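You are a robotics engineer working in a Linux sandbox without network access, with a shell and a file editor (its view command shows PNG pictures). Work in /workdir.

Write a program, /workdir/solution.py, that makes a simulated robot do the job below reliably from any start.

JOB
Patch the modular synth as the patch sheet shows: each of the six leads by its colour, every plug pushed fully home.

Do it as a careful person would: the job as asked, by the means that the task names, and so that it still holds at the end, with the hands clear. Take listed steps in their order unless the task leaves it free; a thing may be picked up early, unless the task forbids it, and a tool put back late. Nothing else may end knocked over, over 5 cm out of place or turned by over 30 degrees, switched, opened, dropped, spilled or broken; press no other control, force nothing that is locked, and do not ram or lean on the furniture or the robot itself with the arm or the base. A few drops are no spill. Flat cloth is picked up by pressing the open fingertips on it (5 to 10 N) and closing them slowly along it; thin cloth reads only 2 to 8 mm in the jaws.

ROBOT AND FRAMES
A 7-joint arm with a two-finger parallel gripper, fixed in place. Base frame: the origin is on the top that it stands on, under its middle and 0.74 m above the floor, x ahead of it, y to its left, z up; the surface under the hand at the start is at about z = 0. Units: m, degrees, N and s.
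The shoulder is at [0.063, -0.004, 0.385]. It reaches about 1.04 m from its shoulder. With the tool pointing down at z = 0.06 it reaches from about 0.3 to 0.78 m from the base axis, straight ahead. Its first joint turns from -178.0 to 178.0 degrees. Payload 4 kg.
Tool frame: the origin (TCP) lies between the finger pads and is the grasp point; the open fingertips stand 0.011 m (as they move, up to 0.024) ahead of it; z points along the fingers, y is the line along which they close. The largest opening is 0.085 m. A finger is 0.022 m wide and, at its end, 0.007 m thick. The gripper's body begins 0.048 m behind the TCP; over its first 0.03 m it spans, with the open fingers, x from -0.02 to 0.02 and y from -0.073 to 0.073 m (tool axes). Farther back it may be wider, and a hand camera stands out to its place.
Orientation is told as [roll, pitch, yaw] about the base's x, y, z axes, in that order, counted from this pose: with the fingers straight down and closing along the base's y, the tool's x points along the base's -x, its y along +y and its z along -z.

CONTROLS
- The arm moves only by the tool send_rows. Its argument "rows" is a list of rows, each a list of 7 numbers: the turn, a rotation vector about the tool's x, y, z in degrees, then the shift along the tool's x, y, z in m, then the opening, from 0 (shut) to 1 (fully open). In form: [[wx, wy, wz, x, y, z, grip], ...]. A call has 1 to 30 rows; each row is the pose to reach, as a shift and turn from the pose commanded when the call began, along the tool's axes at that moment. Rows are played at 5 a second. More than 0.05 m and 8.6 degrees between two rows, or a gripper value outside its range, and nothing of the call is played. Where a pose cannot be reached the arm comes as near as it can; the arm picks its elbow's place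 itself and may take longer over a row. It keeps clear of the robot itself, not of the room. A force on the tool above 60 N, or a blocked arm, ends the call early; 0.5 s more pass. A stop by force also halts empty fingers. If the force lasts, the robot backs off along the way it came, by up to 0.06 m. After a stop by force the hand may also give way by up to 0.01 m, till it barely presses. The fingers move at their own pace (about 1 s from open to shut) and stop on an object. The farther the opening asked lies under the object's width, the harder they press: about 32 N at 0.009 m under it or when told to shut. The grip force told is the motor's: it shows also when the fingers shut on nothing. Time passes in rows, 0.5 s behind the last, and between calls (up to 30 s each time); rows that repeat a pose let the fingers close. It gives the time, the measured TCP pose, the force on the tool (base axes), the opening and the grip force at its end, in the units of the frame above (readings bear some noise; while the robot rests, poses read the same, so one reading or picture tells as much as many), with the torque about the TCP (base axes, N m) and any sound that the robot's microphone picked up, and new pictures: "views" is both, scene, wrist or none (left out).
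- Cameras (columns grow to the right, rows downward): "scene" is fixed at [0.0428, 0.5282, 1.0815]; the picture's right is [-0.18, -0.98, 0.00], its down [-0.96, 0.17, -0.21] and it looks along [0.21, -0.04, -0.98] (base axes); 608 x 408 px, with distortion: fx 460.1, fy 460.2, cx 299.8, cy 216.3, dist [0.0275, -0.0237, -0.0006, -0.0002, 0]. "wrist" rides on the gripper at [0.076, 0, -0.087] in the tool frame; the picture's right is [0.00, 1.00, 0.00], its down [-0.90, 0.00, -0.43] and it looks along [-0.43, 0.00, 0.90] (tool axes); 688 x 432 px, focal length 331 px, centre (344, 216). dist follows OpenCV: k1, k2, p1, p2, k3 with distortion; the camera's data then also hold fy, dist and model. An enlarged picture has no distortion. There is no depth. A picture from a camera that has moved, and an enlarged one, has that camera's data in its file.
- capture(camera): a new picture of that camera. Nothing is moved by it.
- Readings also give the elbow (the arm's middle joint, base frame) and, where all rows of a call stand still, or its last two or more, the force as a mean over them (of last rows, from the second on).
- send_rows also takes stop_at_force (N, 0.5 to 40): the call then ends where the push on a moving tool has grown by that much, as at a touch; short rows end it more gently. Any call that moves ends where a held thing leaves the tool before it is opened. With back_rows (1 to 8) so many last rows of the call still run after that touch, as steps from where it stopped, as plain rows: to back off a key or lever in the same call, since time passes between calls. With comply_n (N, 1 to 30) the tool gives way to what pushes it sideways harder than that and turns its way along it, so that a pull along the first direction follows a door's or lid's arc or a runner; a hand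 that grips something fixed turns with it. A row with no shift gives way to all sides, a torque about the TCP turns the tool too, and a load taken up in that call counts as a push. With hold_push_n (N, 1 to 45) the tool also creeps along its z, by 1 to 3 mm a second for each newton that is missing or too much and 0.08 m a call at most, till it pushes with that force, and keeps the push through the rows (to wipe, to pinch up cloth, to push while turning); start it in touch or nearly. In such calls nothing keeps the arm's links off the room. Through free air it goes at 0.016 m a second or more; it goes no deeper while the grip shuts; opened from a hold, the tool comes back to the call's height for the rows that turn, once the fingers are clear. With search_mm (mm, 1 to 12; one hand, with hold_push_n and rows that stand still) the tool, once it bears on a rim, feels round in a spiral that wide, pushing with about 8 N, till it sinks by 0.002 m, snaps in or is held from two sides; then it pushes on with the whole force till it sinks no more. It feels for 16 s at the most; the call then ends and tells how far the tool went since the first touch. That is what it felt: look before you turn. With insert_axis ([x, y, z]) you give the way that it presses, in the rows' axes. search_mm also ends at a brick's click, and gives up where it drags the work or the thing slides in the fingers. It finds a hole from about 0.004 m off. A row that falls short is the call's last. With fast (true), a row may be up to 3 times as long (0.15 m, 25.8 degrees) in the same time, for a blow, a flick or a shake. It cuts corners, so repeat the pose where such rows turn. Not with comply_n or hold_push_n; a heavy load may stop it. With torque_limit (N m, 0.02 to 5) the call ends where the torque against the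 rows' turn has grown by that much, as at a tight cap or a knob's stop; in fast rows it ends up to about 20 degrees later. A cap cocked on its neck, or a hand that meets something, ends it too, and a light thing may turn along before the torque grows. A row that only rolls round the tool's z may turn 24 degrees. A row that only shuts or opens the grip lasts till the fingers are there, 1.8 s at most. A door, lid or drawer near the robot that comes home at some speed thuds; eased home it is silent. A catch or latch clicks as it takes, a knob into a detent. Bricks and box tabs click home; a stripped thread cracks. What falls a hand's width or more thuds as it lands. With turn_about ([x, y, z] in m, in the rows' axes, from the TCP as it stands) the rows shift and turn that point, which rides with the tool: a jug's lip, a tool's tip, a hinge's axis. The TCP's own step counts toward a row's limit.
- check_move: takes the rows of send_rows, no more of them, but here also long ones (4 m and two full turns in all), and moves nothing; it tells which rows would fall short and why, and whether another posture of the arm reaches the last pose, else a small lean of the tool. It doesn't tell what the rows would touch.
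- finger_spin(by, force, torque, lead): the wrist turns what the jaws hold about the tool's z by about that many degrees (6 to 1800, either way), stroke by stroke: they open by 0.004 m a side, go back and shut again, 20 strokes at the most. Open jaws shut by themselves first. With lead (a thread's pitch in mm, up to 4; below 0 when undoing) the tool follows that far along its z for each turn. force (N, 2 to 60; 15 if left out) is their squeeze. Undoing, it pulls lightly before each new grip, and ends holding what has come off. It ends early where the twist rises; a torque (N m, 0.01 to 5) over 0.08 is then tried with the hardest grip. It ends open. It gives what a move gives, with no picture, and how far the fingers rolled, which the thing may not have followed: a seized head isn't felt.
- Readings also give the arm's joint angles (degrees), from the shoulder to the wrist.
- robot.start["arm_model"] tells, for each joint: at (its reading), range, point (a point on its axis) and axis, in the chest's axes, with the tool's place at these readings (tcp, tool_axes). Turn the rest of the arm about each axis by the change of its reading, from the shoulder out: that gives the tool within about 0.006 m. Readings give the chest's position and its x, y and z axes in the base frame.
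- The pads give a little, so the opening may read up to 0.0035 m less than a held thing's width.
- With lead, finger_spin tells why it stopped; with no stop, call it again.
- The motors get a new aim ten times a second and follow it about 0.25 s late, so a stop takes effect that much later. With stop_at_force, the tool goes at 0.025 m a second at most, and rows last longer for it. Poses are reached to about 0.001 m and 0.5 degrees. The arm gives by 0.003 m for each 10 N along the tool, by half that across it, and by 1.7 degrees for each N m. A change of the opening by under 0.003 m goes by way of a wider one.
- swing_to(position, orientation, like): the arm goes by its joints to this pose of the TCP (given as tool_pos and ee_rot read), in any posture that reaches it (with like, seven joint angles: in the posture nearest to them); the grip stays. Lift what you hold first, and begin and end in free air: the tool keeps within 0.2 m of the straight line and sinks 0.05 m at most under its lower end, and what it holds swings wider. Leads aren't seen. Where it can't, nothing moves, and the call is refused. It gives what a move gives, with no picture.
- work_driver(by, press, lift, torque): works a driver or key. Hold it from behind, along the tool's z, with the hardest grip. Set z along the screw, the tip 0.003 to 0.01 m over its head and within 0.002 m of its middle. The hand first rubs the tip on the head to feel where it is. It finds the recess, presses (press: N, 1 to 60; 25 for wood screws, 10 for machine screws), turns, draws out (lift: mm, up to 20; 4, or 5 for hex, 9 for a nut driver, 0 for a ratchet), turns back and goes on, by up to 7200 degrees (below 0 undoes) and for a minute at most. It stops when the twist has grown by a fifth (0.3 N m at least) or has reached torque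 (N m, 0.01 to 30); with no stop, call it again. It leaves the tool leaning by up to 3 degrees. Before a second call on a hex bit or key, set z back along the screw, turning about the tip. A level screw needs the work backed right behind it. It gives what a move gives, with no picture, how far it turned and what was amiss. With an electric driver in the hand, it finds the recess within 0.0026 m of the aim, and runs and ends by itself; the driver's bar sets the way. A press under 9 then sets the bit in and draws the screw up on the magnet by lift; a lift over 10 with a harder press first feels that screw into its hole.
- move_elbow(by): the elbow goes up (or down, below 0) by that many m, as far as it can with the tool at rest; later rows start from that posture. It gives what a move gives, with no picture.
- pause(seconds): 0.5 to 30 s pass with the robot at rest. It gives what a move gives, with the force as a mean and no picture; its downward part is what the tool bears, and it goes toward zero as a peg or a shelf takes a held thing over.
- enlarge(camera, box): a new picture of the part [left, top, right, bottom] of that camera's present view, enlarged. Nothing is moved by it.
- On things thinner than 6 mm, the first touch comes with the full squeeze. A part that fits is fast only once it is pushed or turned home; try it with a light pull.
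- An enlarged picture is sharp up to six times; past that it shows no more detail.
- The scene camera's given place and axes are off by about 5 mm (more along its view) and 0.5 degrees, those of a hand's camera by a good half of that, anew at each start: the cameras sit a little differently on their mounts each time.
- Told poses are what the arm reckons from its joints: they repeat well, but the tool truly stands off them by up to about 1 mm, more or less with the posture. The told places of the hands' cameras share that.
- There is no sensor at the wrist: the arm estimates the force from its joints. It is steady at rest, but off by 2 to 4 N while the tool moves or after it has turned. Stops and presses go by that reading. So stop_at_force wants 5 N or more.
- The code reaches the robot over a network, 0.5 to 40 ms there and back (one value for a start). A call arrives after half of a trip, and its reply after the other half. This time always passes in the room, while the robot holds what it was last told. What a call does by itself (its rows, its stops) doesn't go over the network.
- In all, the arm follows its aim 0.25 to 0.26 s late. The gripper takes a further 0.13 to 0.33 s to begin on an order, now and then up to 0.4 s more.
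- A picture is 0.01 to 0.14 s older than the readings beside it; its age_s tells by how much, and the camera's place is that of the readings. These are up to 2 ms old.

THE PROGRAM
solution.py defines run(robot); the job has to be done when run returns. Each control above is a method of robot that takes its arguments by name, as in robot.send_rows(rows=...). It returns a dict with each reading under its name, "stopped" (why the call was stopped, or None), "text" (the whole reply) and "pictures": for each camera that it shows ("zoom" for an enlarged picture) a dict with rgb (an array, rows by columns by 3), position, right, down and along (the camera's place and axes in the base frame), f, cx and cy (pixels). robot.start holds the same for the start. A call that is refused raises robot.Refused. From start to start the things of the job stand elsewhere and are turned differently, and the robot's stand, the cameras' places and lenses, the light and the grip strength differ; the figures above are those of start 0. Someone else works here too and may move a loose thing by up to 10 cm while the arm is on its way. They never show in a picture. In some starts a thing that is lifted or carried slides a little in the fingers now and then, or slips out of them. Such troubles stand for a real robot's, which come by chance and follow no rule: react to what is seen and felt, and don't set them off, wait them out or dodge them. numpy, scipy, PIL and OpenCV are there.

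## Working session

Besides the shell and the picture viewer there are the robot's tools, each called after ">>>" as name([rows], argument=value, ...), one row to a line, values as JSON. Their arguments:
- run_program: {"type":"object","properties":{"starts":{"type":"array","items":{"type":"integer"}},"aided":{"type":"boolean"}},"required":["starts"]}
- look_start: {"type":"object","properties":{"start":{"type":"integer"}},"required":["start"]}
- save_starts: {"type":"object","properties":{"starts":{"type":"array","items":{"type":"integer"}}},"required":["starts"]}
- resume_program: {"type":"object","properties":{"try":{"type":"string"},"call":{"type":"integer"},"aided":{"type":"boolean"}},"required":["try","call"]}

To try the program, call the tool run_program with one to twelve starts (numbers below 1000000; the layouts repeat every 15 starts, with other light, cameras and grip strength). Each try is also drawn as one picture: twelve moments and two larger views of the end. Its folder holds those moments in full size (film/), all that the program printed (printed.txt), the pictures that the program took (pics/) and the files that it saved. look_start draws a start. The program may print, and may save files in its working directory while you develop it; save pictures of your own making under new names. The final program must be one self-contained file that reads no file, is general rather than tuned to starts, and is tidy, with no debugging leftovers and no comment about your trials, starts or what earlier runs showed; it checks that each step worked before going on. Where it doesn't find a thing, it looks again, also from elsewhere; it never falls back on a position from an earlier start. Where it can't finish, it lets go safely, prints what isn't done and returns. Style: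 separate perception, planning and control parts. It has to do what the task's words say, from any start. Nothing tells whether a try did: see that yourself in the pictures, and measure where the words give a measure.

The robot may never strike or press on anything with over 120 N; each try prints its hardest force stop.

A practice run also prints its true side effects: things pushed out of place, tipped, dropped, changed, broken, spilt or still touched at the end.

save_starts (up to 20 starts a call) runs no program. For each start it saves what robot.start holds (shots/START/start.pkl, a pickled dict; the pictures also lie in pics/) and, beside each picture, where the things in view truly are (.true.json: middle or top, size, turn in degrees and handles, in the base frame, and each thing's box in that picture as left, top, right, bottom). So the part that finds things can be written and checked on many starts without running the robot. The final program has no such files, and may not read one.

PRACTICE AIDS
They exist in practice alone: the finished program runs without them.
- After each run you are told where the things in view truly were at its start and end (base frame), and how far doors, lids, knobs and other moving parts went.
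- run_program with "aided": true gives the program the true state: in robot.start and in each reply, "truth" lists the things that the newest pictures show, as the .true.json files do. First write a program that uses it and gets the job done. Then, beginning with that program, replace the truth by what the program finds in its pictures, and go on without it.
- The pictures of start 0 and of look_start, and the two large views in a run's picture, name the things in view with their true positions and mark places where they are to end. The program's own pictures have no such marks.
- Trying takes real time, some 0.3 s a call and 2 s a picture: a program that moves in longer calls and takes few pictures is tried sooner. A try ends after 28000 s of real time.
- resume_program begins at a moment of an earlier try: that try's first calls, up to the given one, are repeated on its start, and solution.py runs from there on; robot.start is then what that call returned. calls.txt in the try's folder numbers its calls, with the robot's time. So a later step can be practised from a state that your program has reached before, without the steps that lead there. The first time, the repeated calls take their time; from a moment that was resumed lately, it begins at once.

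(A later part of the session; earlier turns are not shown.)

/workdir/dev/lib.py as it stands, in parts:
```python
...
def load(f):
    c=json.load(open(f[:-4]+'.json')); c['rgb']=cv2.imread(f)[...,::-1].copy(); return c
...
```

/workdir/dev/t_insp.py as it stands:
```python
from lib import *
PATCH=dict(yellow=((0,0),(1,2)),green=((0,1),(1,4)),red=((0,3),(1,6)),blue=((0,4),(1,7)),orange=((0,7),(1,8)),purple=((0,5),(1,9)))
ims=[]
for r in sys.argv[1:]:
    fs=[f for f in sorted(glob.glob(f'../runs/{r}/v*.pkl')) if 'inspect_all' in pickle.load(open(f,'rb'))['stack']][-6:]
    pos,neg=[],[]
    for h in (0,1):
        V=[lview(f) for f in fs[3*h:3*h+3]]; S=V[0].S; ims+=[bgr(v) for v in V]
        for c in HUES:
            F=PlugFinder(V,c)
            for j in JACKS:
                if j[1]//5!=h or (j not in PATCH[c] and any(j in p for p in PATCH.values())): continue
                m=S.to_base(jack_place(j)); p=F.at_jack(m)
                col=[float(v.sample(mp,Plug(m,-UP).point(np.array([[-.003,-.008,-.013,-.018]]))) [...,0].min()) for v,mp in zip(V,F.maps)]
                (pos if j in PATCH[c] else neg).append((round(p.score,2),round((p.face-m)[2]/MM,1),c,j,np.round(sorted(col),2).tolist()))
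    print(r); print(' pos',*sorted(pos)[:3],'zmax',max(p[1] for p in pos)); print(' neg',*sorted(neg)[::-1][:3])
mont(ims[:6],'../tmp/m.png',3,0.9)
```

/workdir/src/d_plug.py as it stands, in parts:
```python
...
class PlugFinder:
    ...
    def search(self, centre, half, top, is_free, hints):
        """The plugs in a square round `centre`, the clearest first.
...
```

```bash
cd /workdir; python dev/brief.py 017_start14 017_start11 017_start5 017_start3 017_start9 017_start12 | cut -c1-220
```

```text
=== 017_start14

#47 orange (13 39 5) az163 dip-0 s0.50 T2.7/30/20 h30,6,.30 nolean nolean
#72 orange (11 36 6) az165 dip3 s0.31 T3.6/38/20 h56,13,.22 SETBACK: the orange plug did not arrive (None)
#100 orange (159 22 4) az86 dip-2 s0.36 T4.9/38/-40 SETBACK: the jaws do not hold the orange plug well
#175 purple (60 41 5) az141 dip6 s0.44 T5.4/30/50 h38,14,.33 h39,13,.30 P
#231 blue (11 68 4) az141 dip-1 s0.45 T6.4/30/-50 SETBACK: the jaws do not hold the blue plug well
#251 blue (3 65 3) az139 dip1 s0.48 T5.2/30/-50 h30,-5,.31 h31,-5,.33 P
picks 16 inspect min score 0.22 max z -0.5
=== 017_start11

#46 orange (37 50 6) az134 dip1 s0.45 T3.1/30/30 h31,7,.33 h31,7,.33 P
#207 red (-45 -11 -17) az189 dip33 s0.55 T3.4/38/0 h34,5,.37 h34,5,.31 P
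#316 yellow (-178 -31 -38) az167 dip1 s0.54 T4.4/38/40 h37,5,.33 h37,4,.33 P
picks 12 inspect min score 0.24 max z -0.5
=== 017_start5

#98 purple (43 12 7) az176 dip13 s0.45 T1.2/30/10 h35,0,.25 h37,0,.47 P
#154 blue (9 52 6) az142 dip16 s0.55 T3.2/30/30 h33,2,.28 h33,2,.46 P
#317 SETBACK: the yellow plug is not where it was
picks 13 inspect min score 0.29 max z 1.0
=== 017_start3

#98 purple (61 -2 6) az153 dip15 s0.50 T3.5/30/30 h40,-0,.33 h39,-0,.48 P
#151 blue (35 47 6) az126 dip17 s0.53 T5.6/30/50 h46,6,.47 nolean nolean
#174 blue (31 45 7) az135 dip17 s0.53 T4.9/30/50 h35,9,.28 h36,8,.28 P h36,9,.29 P h43,9,.28 P h38,10,.23 !#213  in row 3: the held thing left the tool; the commanded pose is now the measured one SETBACK: a move was stop
#215 Tnone blue (118 -36 12) az135 dip32 s0.60 T0.6/80/0 h83,-0,.33
#238 blue (-4 22 3) az170 dip0 s0.50 T1.9/30/20 h30,2,.46 h30,2,.39 P h29,1,.38 P
#272 red (-150 271 -39) az67 dip1 s0.47 T1.6/30/0 h30,0,.42 h32,0,.37 P h31,0,.35 P
#303 red (-44 23 -19) az179 dip38 s0.51 T1.5/30/0 h31,2,.33 h30,1,.47 P h29,1,.38 P
#335 green (-219 12 -40) az246 dip-1 s0.45 T1.1/30/-10 h29,-3,.40 h29,-3,.34 P h29,-1,.37 P
#398 yellow (-76 239 -41) az67 dip1 s0.48 T1.6/30/0 h31,0,.38 h31,0,.46 P h30,0,.40 P
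#433 yellow (-174 -3 -39) az153 dip2 s0.47 T4.1/34/-30 h27,-1,.31 nolean nolean
picks 16 inspect min score 0.29 max z 0.5
=== 017_start9

#100 purple (86 51 7) az117 dip18 s0.40 T4.4/30/-40 h39,-6,.28 h44,-5,.35 P h46,-5,.37 P
#157 SETBACK: the blue plug is not where it was
#311 yellow (-165 218 -40) az107 dip0 s0.40 T1.7/30/0 h31,0,.30 h29,0,.31 P h30,0,.28 P
picks 13 inspect min score 0.21 max z 2.0
=== 017_start12

#118 purple (71 31 7) az135 dip18 s0.46 T7.4/43/50 Tnone SETBACK: the purple plug needs another posture
#134 Tnone purple (70 30 7) az136 dip16 s0.42 T0.7/80/0 h78,-0,.30
#207 SETBACK: the blue plug is not where it was
#225 blue (-3 25 4) az155 dip1 s0.46 T3.1/30/30 h30,2,.36 h31,1,.30 P
#389 yellow (-151 -32 -40) az156 dip2 s0.56 T4.7/43/10 h38,3,.33 nolean nolean
#412 yellow (-151 -33 -41) az162 dip1 s0.56 T4.0/43/10 h43,0,.32 nolean nolean
#435 yellow (-152 -33 -41) az162 dip1 s0.57 T4.1/43/0 h43,1,.32 nolean nolean
#458 yellow (-152 -33 -41) az161 dip1 s0.57 T4.1/43/0 h43,1,.32 nolean nolean
#481 yellow (-151 -32 -41) az162 dip8 s0.54 T4.5/43/10 h41,-3,.29 h41,-2,.38 P h41,-2,.34 P h40,-2,.38 P
picks 19 inspect min score 0.19 max z -0.5
```

```bash
cd /workdir && sed -n '/SAVED 047/,/SAVED 1[2-9]/p' runs/017_start14/log.txt | grep -vE 'pause|enlarge$' | sed -E 's/ F=\[[^]]*\]//; s/^ +/ /' | cut -c1-150 | head -90; sed -n '/SAVED 412/,/SAVED 435/p' runs/017_start12/log.txt | grep -E 'send_rows|plan_'| sed -E 's/ F=\[[^]]*\]//; s/^ +/ /' | cut -c1-130; python - <<'E'
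import pickle
d=pickle.load(open('/workdir/shots/0/start.pkl','rb')); print(d['arm_model']['range'])
E
```

```text
SAVED 047 call 47
 move_plug orange [0, 7] [1, 8] -> False 0.0s
 #48 swing_to t=87.0 p=(70.9 61.1 215.6) w=0.0167 q=[-16, 22, -64, 124, -165, -40, 84]
 true orange c(12.8 38.4 4.4) az163|343 dip0 
 #51 swing_to t=90.9 p=(-5.7 70.6 214.9) w=0.0167 q=[28, 35, -38, 94, -159, -72, 126]
 true orange c(12.8 38.4 4.4) az163|343 dip0 
 plugs_in orange -> [Plug[c(12.3 39.8 3.7) az163 dip0 s0.41]] 0.7s
 plan_transfer -> Transfer[c2.7 slant30 skew20 lean135 [-51  71 -52 135 -18  28 127]] 1.0s
 #54 swing_to t=96.0 p=(-5.3 70.3 443.9) w=0.0167 q=[27, 0, -40, 94, -159, -72, 126]
 #55 swing_to t=100.3 p=(83.7 370.9 347.1) w=0.0167 q=[-9, 18, -43, 115, -88, -22, 126]
 #56 swing_to t=104.6 p=(180.5 90.4 163.8) w=0.0167 q=[-52, 37, -53, 135, -16, 27, 125]
 #57 swing_to t=106.8 p=(103.1 18.8 155.3) w=0.0167 q=[-51, 72, -52, 135, -18, 28, 128]
 #58 send_rows5 t=108.4 p=(102.8 18.6 66.0) w=0.0269 q=[-56, 88, -45, 141, -11, 3, 135]
 true orange c(12.8 38.4 4.4) az163|343 dip0 
 #61 send_rows4 t=110.8 p=(92.5 87.8 62.7) w=0.0269 q=[-51, 85, -49, 130, -13, 13, 130]
 true orange c(12.8 38.4 4.4) az163|343 dip0 
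 plugs_in orange -> [Plug[c(13.6 39.0 5.9) az163 dip-0 s0.50]] 0.7s
 look_at_plug orange -> Plug[c(13.6 39.0 5.9) az163 dip-0 s0.50] 0.7s
 plan_transfer -> Transfer[c2.2 slant30 skew20 lean135 [-51  85 -49 130 -13  13 130]] 0.2s
 #64 send_rows6 t=114.4 p=(35.8 37.3 42.2) w=0.0269 q=[-45, 100, -52, 143, -13, -23, 134]
 #65 send_rows10 t=116.9 p=(35.9 38.0 19.4) w=0.0269 q=[-46, 103, -49, 141, -10, -22, 135]
 depth False (0.3 -0.4 -2.4)
 #66 send_rows1 t=118.2 p=(35.7 36.8 19.7) w=0.0112 q=[-45, 103, -49, 141, -10, -22, 135]
 #67 send_rows4 t=119.5 p=(36.1 37.5 41.9) w=0.0112 q=[-44, 100, -52, 143, -12, -24, 132]
 true orange c(10.8 37.3 25.4) az177|357 dip0 tool c(-1.5 1.0 29.9) pitch29.9 yaw6.1
 look_at_grip orange -> [Held[c(0.1 1.0 28.8) pitch30.1 yaw6.2 s0.30], View] 1.4s
 pick orange -> Held[c(0.1 1.0 28.8) pitch30.1 yaw6.2 s0.30] 2.3s
 plan_lean -> None 0.1s
 carry orange -> None 0.1s
 plan_lean -> None 0.0s
 carry orange -> None 0.0s
 #70 send_rows7 t=123.9 p=(35.5 37.4 20.7) w=0.0112 q=[-45, 103, -50, 141, -12, -23, 137]
 #71 send_rows1 t=125.0 p=(35.5 37.3 20.7) w=0.0167 q=[-45, 103, -50, 141, -12, -23, 137]
 #72 send_rows9 t=127.3 p=(61.5 38.6 153.6) w=0.0167 q=[-44, 70, -57, 135, -22, 18, 122]
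 let_go -> None 0.0s
 move_plug orange [0, 7] [1, 8] -> True 3.5s
 advance orange -> None 4.3s
SAVED 072 call 72
 move_plug orange [0, 7] [1, 8] -> False 0.0s
 #73 swing_to t=129.0 p=(100.4 85.8 159.1) w=0.0167 q=[-44, 51, -58, 135, -19, 18, 119]
 #74 swing_to t=130.6 p=(117.8 127.8 180.9) w=0.0167 q=[-32, 34, -47, 124, -17, 35, 117]
 #75 swing_to t=132.1 p=(126.9 162.6 262.0) w=0.0167 q=[-18, 16, -34, 112, -15, 52, 116]
 #76 swing_to t=133.7 p=(117.5 125.4 176.6) w=0.0167 q=[-18, 36, -34, 112, -15, 52, 116]
 true orange c(9.9 36.2 3.4) az164|344 dip0 
 #79 swing_to t=137.3 p=(-9.4 142.9 194.6) w=0.0167 q=[23, 48, -27, 74, 6, 86, 89]
 true orange c(9.9 36.2 3.4) az164|344 dip0 
 plugs_in orange -> [Plug[c(10.3 37.7 6.9) az159 dip-12 s0.39], Plug[c(-24.4 128.7 -14.0) az91 dip8 s0.29]] 0.8s
 plan_transfer -> Transfer[c3.6 slant38 skew20 lean135 [-55  79 -46 135 -24  30 142]] 0.5s
 #82 swing_to t=141.1 p=(36.6 171.0 253.3) w=0.0167 q=[7, 35, -32, 86, 1, 74, 99]
 #83 swing_to t=143.9 p=(142.7 85.0 137.1) w=0.0167 q=[-40, 53, -43, 123, -17, 41, 130]
 #84 swing_to t=145.7 p=(105.0 9.9 154.7) w=0.0167 q=[-55, 79, -47, 135, -23, 30, 141]
 #85 send_rows5 t=147.3 p=(104.9 10.1 58.6) w=0.0269 q=[-63, 96, -40, 140, -16, 4, 150]
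 true orange c(9.9 36.2 3.4) az165|345 dip0 
 #88 send_rows4 t=149.6 p=(99.1 79.9 55.6) w=0.0269 q=[-57, 92, -46, 130, -19, 13, 143]
 true orange c(4.9 35.9 4.4) az171|351 dip0 
 plugs_in orange -> [Plug[c(11.3 36.5 6.6) az165 dip3 s0.31]] 0.7s
 look_at_plug orange -> Plug[c(11.3 36.5 6.6) az165 dip3 s0.31] 0.8s
 plan_transfer -> Transfer[c2.2 slant30 skew30 lean135 [-57  92 -46 130 -19  13 144]] 0.3s
 #91 send_rows6 t=153.4 p=(30.3 37.4 43.5) w=0.0299 q=[-36, 87, -52, 136, -22, -6, 137]
 #92 send_rows10 t=155.9 p=(32.3 38.5 20.3) w=0.0299 q=[-36, 90, -49, 134, -19, -6, 138]
 depth False (0.0 -0.3 -3.4)
 #93 send_rows1 t=157.7 p=(32.7 38.3 20.7) w=0.0105 q=[-36, 90, -49, 134, -19, -6, 138]
 #94 send_rows4 t=159.0 p=(32.1 38.3 43.4) w=0.0105 q=[-36, 87, -51, 136, -20, -6, 136]
 true orange c(4.1 32.8 26.4) az3|183 dip0 tool c(1.4 2.0 33.0) pitch32.8 yaw12.2
 look_at_grip orange -> [Held[c(7.9 2.7 26.1) pitch56.5 yaw13.4 s0.22], View] 1.4s
 pick orange -> Held[c(7.9 2.7 26.1) pitch56.5 yaw13.4 s0.22] 2.5s
 plan_lean -> 105.0000 0.0s
 #97 send_rows25 t=166.9 p=(194.1 17.2 49.9) w=0.0051 q=[26, 64, 16, 102, -22, 76, 26]
 carry SETBACK the orange plug did not arrive (None)
 move_plug SETBACK the orange plug did not arrive (None)
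 advance SETBACK the orange plug did not arrive (None)
 #98 send_rows4 t=168.2 p=(193.8 17.4 42.9) w=0.0051 q=[26, 65, 16, 102, -23, 76, 26]
 #99 send_rows1 t=169.3 p=(193.8 17.5 43.0) w=0.0167 q=[26, 65, 16, 102, -23, 76, 26]
 #100 send_rows8 t=171.5 p=(191.5 42.9 153.2) w=0.0167 q=[27, 52, 19, 100, -18, 90, 22]
 let_go -> None 0.0s
SAVED 100 call 100
 move_plug orange [0, 7] [1, 8] -> False 0.0s
 #101 swing_to t=174.5 p=(270.1 50.0 202.6) w=0.0167 q=[-13, 11, 1, 132, -20, 54, 68]
 true orange c(160.3 20.4 4.4) az85|265 dip0 
 #104 swing_to t=177.8 p=(188.5 92.8 205.4) w=0.0167 q=[20, 22, -1, 112, -3, 65, 82]
 true orange c(160.3 20.4 4.4) az85|265 dip0 
 plugs_in orange -> [Plug[c(159.4 21.7 4.6) az85 dip-1 s0.41]] 0.7s
 plan_transfer -> Transfer[c4.9 slant38 skew-40 lean135 [  71   48  -27  113 -136  -82    0]] 0.6s
 #107 swing_to t=181.4 p=(181.1 108.3 255.7) w=0.0167 q=[19, 13, -1, 112, -3, 65, 82]
 #108 swing_to t=185.8 p=(-199.0 158.4 263.0) w=0.0167 q=[47, 25, -12, 113, -67, -8, 38]
 #109 swing_to t=190.2 p=(58.8 -3.4 201.6) w=0.0167 q=[72, 38, -27, 113, -136, -82, 0]
 #110 swing_to t=191.4 p=(84.1 -10.9 152.8) w=0.0167 q=[72, 48, -27, 113, -136, -82, 0]
 #111 send_rows4 t=192.7 p=(84.7 -10.7 78.8) w=0.032 q=[74, 58, -24, 112, -131, -75, -6]
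 true orange c(160.3 20.4 4.4) az85|265 dip0 
 #114 send_rows4 t=195.1 p=(134.1 -59.6 80.1) w=0.032 q=[80, 58, -26, 121, -135, -71, -16]
 plan_transfer -> Transfer[c4.0 slant43 skew10 lean135 [  1  42 -57 135 -45  -1  86]] 2.0s
 #421 send_rows5 t=746.2 p=(-93.4 -50.2 56.4) w=0.0247 q=[5, 68, -53, 140, -18, -30, 75]
 #424 send_rows4 t=748.6 p=(-94.5 19.8 42.4) w=0.0247 q=[-1, 66, -48, 130, -15, -14, 78]
 plan_transfer -> Transfer[c4.0 slant43 skew0 lean135 [ -1  66 -49 130 -15 -15  78]] 0.6s
 #427 send_rows6 t=752.8 p=(-132.1 -39.1 -1.8) w=0.0221 q=[32, 85, -43, 143, -11, -85, 52]
 #428 send_rows10 t=755.4 p=(-132.1 -39.9 -23.2) w=0.0216 q=[32, 88, -40, 142, -8, -86, 52] stopped in row 10: the force on the to
 #429 send_rows1 t=756.6 p=(-133.1 -39.9 -23.0) w=0.0109 q=[32, 88, -40, 141, -8, -85, 52]
 #430 send_rows4 t=757.9 p=(-132.4 -38.7 -2.3) w=0.0109 q=[32, 85, -42, 143, -11, -85, 51]
 plan_lean -> None 0.0s
 plan_lean -> None 0.0s
 #433 send_rows7 t=762.4 p=(-132.8 -38.8 -23.1) w=0.0109 q=[32, 88, -40, 141, -8, -85, 51] stopped in row 7: the force on the tool
 #434 send_rows1 t=763.8 p=(-132.8 -38.9 -23.1) w=0.0169 q=[32, 88, -40, 141, -8, -85, 51]
 #435 send_rows11 t=766.6 p=(-112.2 -45.3 153.8) w=0.0169 q=[26, 34, -54, 135, -74, -26, 80]
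[[-175.0, 175.0], [-126.0, 126.0], [-175.0, 175.0], [2.0, 145.0], [-175.0, 175.0], [-117.0, 117.0], [-175.0, 175.0]]
```

```bash
cd /workdir && for r in 017_start3 017_start9 017_start12; do echo $r; grep -E 'fit_synth' runs/$r/log.txt | cut -c1-120; grep -E 'SAVED|probe|level|look_at_grip' runs/$r/log.txt | grep -B3 -A1 level | sed -E 's/^ +/ /; s/look_at_grip//; s/, View.*//; s/-> \[Held//' | tr -d '\n' | sed 's/--/\n/g'; echo; done; python dev/brief.py 017_start12 -a 2>/dev/null | sed -n 6,12p;  python dev/brief.py 017_start3 -a 2>/dev/null | tail -4
```

```text
017_start3
    fit_synth -> [Pose[[0.3512 0.0609 0.0559] -122.6], [ 0.0019  0.0008  0.0012  0.0031 -0.0023 -0.0047]] 1.1s
  blue [c(3.0 1.4 25.2) pitch36.7 yaw8.9 s0.28] probe target (0.2 -1.1 0.0) tip (0.1 -1.2 -2.5) True  blue [c(3.0 1.6 25.2) pitch36.9 yaw9.5 s0.29] level (-0.0 -0.6 -2.4) probe target (2.8 -4.1 -2.4) tip (3.6 -4.4 -2.5) True  blue [c(1.2 1.3 28.3) pitch43.2 yaw9.3 s0.28] level (2.7 -4.8 -3.4) probe target (3.8 -5.4 -3.4) tip (4.1 -5.5 -3.1) True  blue [c(-0.1 2.0 32.8) pitch38.7 yaw10.1 s0.23] level (7.3 -9.6 -5.1)SAVED 215 call 215
  blue [c(-2.6 0.3 27.5) pitch30.9 yaw2.0 s0.39] probe target (3.1 -4.6 -3.4) tip (3.0 -3.7 0.2) True  blue [c(-2.9 0.6 27.8) pitch29.8 yaw1.5 s0.38] level (4.1 -4.3 0.2) probe target (-0.4 -0.7 0.2) tip (0.2 -0.4 -5.6) True
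  red [c(-3.9 0.4 27.3) pitch32.0 yaw0.9 s0.37] probe target (1.0 -5.1 -2.9) tip (0.9 -4.6 -0.2) True  red [c(-4.3 0.0 27.7) pitch31.0 yaw0.6 s0.35] level (0.9 -5.7 -0.4) probe target (0.2 -1.5 -0.4) tip (-0.2 -1.4 -5.1) True
  red [c(-3.3 0.4 27.4) pitch30.9 yaw1.8 s0.47] probe target (2.8 -3.9 -2.4) tip (2.7 -2.8 0.4) True  red [c(-3.2 0.4 27.8) pitch29.9 yaw1.4 s0.38] level (2.9 -3.3 -0.1) probe target (0.4 -1.3 -0.1) tip (0.4 -1.0 -6.5) True
  green [c(-2.6 -0.4 28.8) pitch29.8 yaw-3.1 s0.34] probe target (-1.7 -2.2 -1.4) tip (-2.0 -1.5 -0.7) True  green [c(-2.9 -0.0 28.6) pitch29.3 yaw-1.8 s0.37] level (-1.3 -2.5 -0.3) probe target (-0.9 -0.9 -0.3) tip (-0.9 -0.8 -5.8) True
  yellow [c(-3.5 0.2 25.4) pitch31.3 yaw0.7 s0.46] probe target (-0.3 -1.8 -0.4) tip (-0.5 -1.7 -0.1) True  yellow [c(-3.5 0.2 25.4) pitch30.7 yaw0.6 s0.40] level (-0.5 -1.9 -0.1) probe target (-0.4 -1.3 -0.1) tip (-0.3 -0.5 -5.8) True
017_start9
    fit_synth -> [Pose[[ 0.3612 -0.1964  0.056 ] -179.3], [-0.003  -0.0003  0.0009 -0.0007  0.0005  0.0031]] 1.1s
  purple [c(1.7 -1.0 26.6) pitch44.8 yaw-5.3 s0.35] probe target (1.5 -2.2 0.0) tip (1.7 -2.3 0.5) True  purple [c(1.2 -0.9 27.2) pitch46.2 yaw-5.1 s0.37] level (2.0 -2.4 0.4) probe target (1.0 -1.7 0.4) tip (0.5 -1.6 -6.0) True
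  yellow [c(-3.5 0.2 26.2) pitch29.7 yaw0.1 s0.31] probe target (0.8 -2.0 0.4) tip (0.7 -2.0 0.7) True  yellow [c(-3.2 0.1 26.7) pitch30.6 yaw0.3 s0.28] level (0.2 -2.8 0.4) probe target (0.8 -2.1 0.4) tip (0.4 -0.1 -5.6) True
017_start12
    fit_synth -> [Pose[[0.2571 0.2738 0.0566] -93.2], [-0.0006  0.0016 -0.0021 -0.0008  0.0036 -0.0004]] 1.1s
  yellow [c(1.1 -1.1 25.4) pitch41.1 yaw-2.9 s0.38] probe target (-0.6 -2.2 0.0) tip (-1.0 -2.1 0.6) True  yellow [c(1.4 -1.4 25.2) pitch41.6 yaw-2.2 s0.34] level (-0.1 -1.5 0.5) probe target (-1.2 -1.5 0.5) tip (-0.8 -1.8 0.5) True  yellow [c(1.2 -1.0 25.2) pitch40.7 yaw-2.0 s0.38] level (-0.5 -1.8 0.8) probe target (-1.7 -1.1 0.8) tip (-2.7 -0.9 -4.0) True
#118 purple (71 31 7) az135 dip18 s0.46 T7.4/43/50 Tnone SETBACK: the purple plug needs another posture
#134 Tnone purple (70 30 7) az136 dip16 s0.42 T0.7/80/0 h78,-0,.30
#152 purple (46 27 5) az173 dip12 s0.45 T2.1/30/30 h31,1,.36 h35,1,.30 P
#182 blue (-264 162 -41) az99 dip2 s0.41 T1.7/30/0 h32,1,.36 h33,0,.34 P
#207 SETBACK: the blue plug is not where it was
#225 blue (-3 25 4) az155 dip1 s0.46 T3.1/30/30 h30,2,.36 h31,1,.30 P
#257 red (-224 167 -40) az100 dip2 s0.42 T1.7/30/0 h31,0,.33 h34,0,.30 P
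#398 yellow (-76 239 -41) az67 dip1 s0.48 T1.6/30/0 h31,0,.38 h31,0,.46 P h30,0,.40 P
#433 yellow (-174 -3 -39) az153 dip2 s0.47 T4.1/34/-30 h27,-1,.31 nolean nolean
#457 yellow (-173 0 -41) az149 dip3 s0.48 T2.9/30/-20 h31,-1,.31 h31,-1,.40 P
picks 16 inspect min score 0.29 max z 0.5
```

```bash
cd /workdir && cat > dev/herr.py <<'E'
import sys,re,numpy as np
R=[]
for r in sys.argv[1:]:
    t=None;dep='';pl=''
    for l in open(f'/workdir/runs/{r}/log.txt'):
        s=l.strip()
        m=re.match(r'#(\d+)',s)
        if m: n=m[1]; t=None
        if s.startswith('depth'): dep=s[6:]
        if s.startswith('look_at_plug') and 'dip' in s: pl=s.split(') ')[1].split(']')[0]
        m=re.search(r'tool c\(([^)]*)\) (.*)',s)
        if m: t=(np.array(m[1].split(),float),[tuple(map(float,x)) for x in re.findall(r'pitch(\S+) yaw(\S+)',m[2])])
        m=re.search(r'look_at_grip (\w+) -> \[Held\[c\(([^)]*)\) pitch(\S+) yaw(\S+) s([\d.]+)',s)
        if m and t and t[1]:
            c=np.array(m[2].split(),float); p=float(m[3]); tp=min(t[1],key=lambda a:abs(a[0]-p))
            R.append(((c-t[0])@[-.57,0,.82],p-tp[0],f'{r} v{n} {m[1]} {pl} touch {dep} pitch {p} s{m[5]} true c {t[0]}'))
E=np.array([r[:2] for r in R]); print(len(R),'mean',E.mean(0),'sd',E.std(0))
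for r in sorted(R,key=lambda r:-abs(r[0]))[:22]: print(f'{r[0]:.1f} {r[1]:.1f}',r[2])
E
python dev/herr.py 016_start1 016_start6 017_start{14,11,5,3,9,12}
```

```text
184 mean [-0.8563587   0.30543478] sd [1.39073264 3.54746891]
-9.4 23.7 017_start14 v96 orange az165 dip3 s0.31 touch False (0.0 -0.3 -3.4) pitch 56.5 s0.22 true c [ 1.4  2.  33. ]
-5.4 -13.9 017_start3 v202 blue az135 dip17 s0.53 touch False (-0.5 -1.4 -3.2) pitch 36.9 s0.29 true c [ 1.5  2.2 30.7]
-4.8 -17.5 017_start3 v198 blue az135 dip17 s0.53 touch False (-0.5 -1.4 -3.2) pitch 36.7 s0.28 true c [ 1.9  1.4 30.3]
-3.9 0.3 017_start12 v509 yellow az162 dip8 s0.54 touch False (-0.2 -0.0 -2.4) pitch 41.6 s0.34 true c [ 0.1 -0.7 29.1]
-3.6 0.3 017_start14 v406 yellow az97 dip0 s0.40 touch False (0.3 0.2 -2.6) pitch 30.7 s0.32 true c [-3.1  0.2 28.3]
-3.5 0.1 017_start12 v505 yellow az162 dip8 s0.54 touch False (-0.2 -0.0 -2.4) pitch 41.1 s0.38 true c [ 0.5 -0.2 29.2]
-3.1 -18.0 017_start3 v195 blue az135 dip17 s0.53 touch False (-0.5 -1.4 -3.2) pitch 35.3 s0.28 true c [ 2.7  1.5 29.2]
-3.0 -0.5 017_start12 v514 yellow az162 dip8 s0.54 touch False (-0.2 -0.0 -2.4) pitch 40.7 s0.38 true c [ 0.9 -0.1 28.7]
3.0 0.0 016_start6 v257 green az94 dip-1 s0.41 touch True (0.0 0.6 -0.8) pitch 30.5 s0.32 true c [-2.5  0.  27.4]
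3.0 1.9 017_start9 v306 green az167 dip30 s0.54 touch False (-2.0 -0.1 -3.3) pitch 33.4 s0.32 true c [ 1.2  0.5 26.7]
-2.9 -0.7 017_start14 v402 yellow az97 dip0 s0.40 touch False (0.3 0.2 -2.6) pitch 29.5 s0.34 true c [-3.6 -0.2 28. ]
-2.7 0.5 017_start11 v340 yellow az167 dip1 s0.54 touch False (-0.1 0.1 -3.3) pitch 37.4 s0.33 true c [ 0.   0.5 29.1]
-2.6 -0.4 017_start14 v434 yellow az151 dip16 s0.52 touch False (-0.5 -1.0 -3.8) pitch 33.4 s0.32 true c [-0.5 -0.7 27.4]
-2.6 -0.2 017_start11 v337 yellow az167 dip1 s0.54 touch False (-0.1 0.1 -3.3) pitch 37.8 s0.33 true c [ 0.3  0.2 29.3]
-2.6 -0.9 017_start11 v177 blue az157 dip1 s0.46 touch False (0.0 0.2 -2.6) pitch 30.6 s0.38 true c [-2.5  0.4 28.5]
-2.5 2.3 017_start14 v431 yellow az151 dip16 s0.52 touch False (-0.5 -1.0 -3.8) pitch 33.7 s0.30 true c [-0.7 -0.3 27.6]
-2.4 -0.7 017_start12 v305 red az183 dip38 s0.48 touch True (0.8 1.3 0.1) pitch 29.6 s0.31 true c [-3.6  0.5 30.5]
-2.3 -0.7 017_start9 v38 orange az106 dip1 s0.42 touch False (0.3 0.5 -1.6) pitch 30.8 s0.32 true c [-1.6  0.7 29. ]
-2.3 0.0 017_start14 v42 orange az97 dip1 s0.43 touch False (-0.3 0.0 -1.6) pitch 32.1 s0.30 true c [-3.7 -0.3 26.8]
-2.3 -0.9 017_start12 v502 yellow az162 dip8 s0.54 touch False (-0.2 -0.0 -2.4) pitch 41.2 s0.29 true c [ 1.4 -0.9 28.7]
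-2.2 -0.1 017_start11 v311 yellow az92 dip-0 s0.42 touch False (0.1 -0.3 -1.7) pitch 33.5 s0.41 true c [-2.4  0.  27.6]
-2.1 -0.9 017_start11 v251 green az92 dip1 s0.41 touch False (-0.4 0.5 -2.8) pitch 30.5 s0.29 true c [-3.  -0.5 26.9]
```

```bash
cd /workdir && f(){ sed -n "/SAVED $2/,/look_at_plug .* ->/p" runs/$1/log.txt | grep -vE 'pause|enlarge$|swing_to|send_rows|move_plug|advance|let_go' | uniq | sed -E 's/ F=\[[^]]*\]//; s/^ +/ /' | cut -c1-170; echo; }; f 017_start5 317; f 017_start9 157; f 017_start12 207; cd dev; python t_insp.py 017_start14 017_start12 017_start9 | sed 's/np.float64//g'
```

```text
SAVED 317 call 317
 true yellow c(-178.4 -16.2 -40.9) az166|346 dip2 
 plugs_in yellow -> [Plug[c(-178.6 -16.2 -39.3) az161 dip-4 s0.52]] 0.8s
 plan_transfer -> Transfer[c4.6 slant43 skew20 lean135 [-14  60 -62 135 -10   9  90]] 0.9s
 true yellow c(-178.4 -16.2 -40.9) az166|346 dip2 
 true yellow c(-184.7 0.7 -38.9) az75|255 dip17 
 plugs_in yellow -> [] 0.5s
 look_at_plug SETBACK the yellow plug is not where it was
 pick SETBACK the yellow plug is not where it was
SAVED 334 call 334
 true yellow c(-183.0 -0.7 -38.9) az116|296 dip17 
 plugs_in yellow -> [Plug[c(-182.4 -1.5 -38.0) az205 dip18 s0.51]] 0.8s
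 plan_transfer -> Transfer[c0.4 slant30 skew0 lean135 [ -8  56 -66 125  21  21  67]] 0.3s
 true yellow c(-183.0 -0.7 -38.9) az116|296 dip17 
 plugs_in yellow -> [Plug[c(-183.2 -1.1 -39.1) az204 dip18 s0.54]] 0.6s
 look_at_plug yellow -> Plug[c(-183.2 -1.1 -39.1) az204 dip18 s0.54] 0.7s

SAVED 157 call 157
 true blue c(-3.6 21.6 4.0) az156|336 dip0 
 plugs_in blue -> [Plug[c(-3.1 20.5 5.5) az154 dip-5 s0.37]] 0.7s
 plan_transfer -> Transfer[c3.3 slant30 skew30 lean135 [-140   74  -50  135  -24   27  138]] 1.3s
 true blue c(-3.6 21.6 4.0) az156|336 dip0 
 true blue c(-4.5 27.6 4.0) az43|223 dip0 
 plugs_in blue -> [] 0.6s
 look_at_plug SETBACK the blue plug is not where it was
 pick SETBACK the blue plug is not where it was
SAVED 175 call 175
 true blue c(-4.5 27.6 4.0) az44|224 dip0 
 plugs_in blue -> [Plug[c(-3.9 27.7 4.3) az225 dip1 s0.38]] 0.6s
 plan_transfer -> Transfer[c0.5 slant30 skew0 lean135 [-118   67  -56  105    0   59  117]] 0.2s
 true blue c(-4.5 27.6 4.0) az44|224 dip0 
 plugs_in blue -> [Plug[c(-4.3 27.8 4.3) az225 dip-0 s0.40]] 0.5s
 look_at_plug blue -> Plug[c(-4.3 27.8 4.3) az225 dip-0 s0.40] 0.6s

SAVED 207 call 207
 true blue c(-4.6 23.7 4.4) az156|336 dip0 
 plugs_in blue -> [Plug[c(-5.0 23.9 4.5) az154 dip-8 s0.35]] 0.7s
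 plan_transfer -> Transfer[c3.8 slant34 skew30 lean135 [-56  75 -49 135 -18  30 135]] 0.7s
 true blue c(-4.6 23.7 3.4) az156|336 dip0 
 true blue c(-4.7 25.7 3.4) az155|335 dip0 
 plugs_in blue -> [] 0.6s
 look_at_plug SETBACK the blue plug is not where it was
 pick SETBACK the blue plug is not where it was
SAVED 225 call 225
 true blue c(-4.7 25.7 3.4) az155|335 dip0 
 plugs_in blue -> [Plug[c(-3.0 26.0 5.4) az154 dip-3 s0.42]] 0.7s
 plan_transfer -> Transfer[c3.1 slant30 skew30 lean135 [-56  74 -50 135 -17  29 132]] 0.7s
 true blue c(-4.7 25.7 3.4) az155|335 dip0 
 plugs_in blue -> [Plug[c(-3.4 25.6 4.5) az155 dip1 s0.46]] 0.6s
 look_at_plug blue -> Plug[c(-3.4 25.6 4.5) az155 dip1 s0.46] 0.6s

017_start14
 pos (0.22, (-1.0), 'yellow', (1, 2), [0.24, 0.74, 0.76]) (0.23, (-1.5), 'blue', (0, 4), [0.0, 0.62, 0.68]) (0.23, (-1.5), 'purple', (1, 9), [0.32, 0.35, 0.42]) zmax -0.5
 neg (0.04, (12.5), 'orange', (0, 9), [0.0, 0.0, 0.0]) (0.03, (13.5), 'orange', (0, 8), [0.0, 0.0, 0.0]) (0.03, (12.5), 'purple', (0, 9), [0.0, 0.0, 0.01])
017_start12
 pos (0.19, (-1.0), 'purple', (0, 5), [0.0, 0.0, 0.04]) (0.22, (-1.5), 'yellow', (1, 2), [0.39, 0.45, 0.63]) (0.23, (-0.5), 'orange', (0, 7), [0.0, 0.0, 0.74]) zmax -0.5
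 neg (0.04, (8.0), 'orange', (0, 8), [0.0, 0.0, 0.0]) (0.04, (-2.0), 'orange', (0, 9), [0.0, 0.0, 0.0]) (0.03, (10.5), 'red', (0, 6), [0.0, 0.0, 0.0])
017_start9
 pos (0.21, (2.0), 'purple', (0, 5), [0.0, 0.39, 0.43]) (0.27, (0.5), 'yellow', (1, 2), [0.29, 0.46, 0.61]) (0.27, (1.0), 'green', (0, 1), [0.37, 0.4, 0.47]) zmax 2.0
 neg (0.04, (11.5), 'yellow', (0, 2), [0.0, 0.0, 0.0]) (0.04, (-1.5), 'red', (0, 6), [0.0, 0.0, 0.0]) (0.04, (-2.0), 'orange', (0, 9), [0.0, 0.0, 0.0])
```

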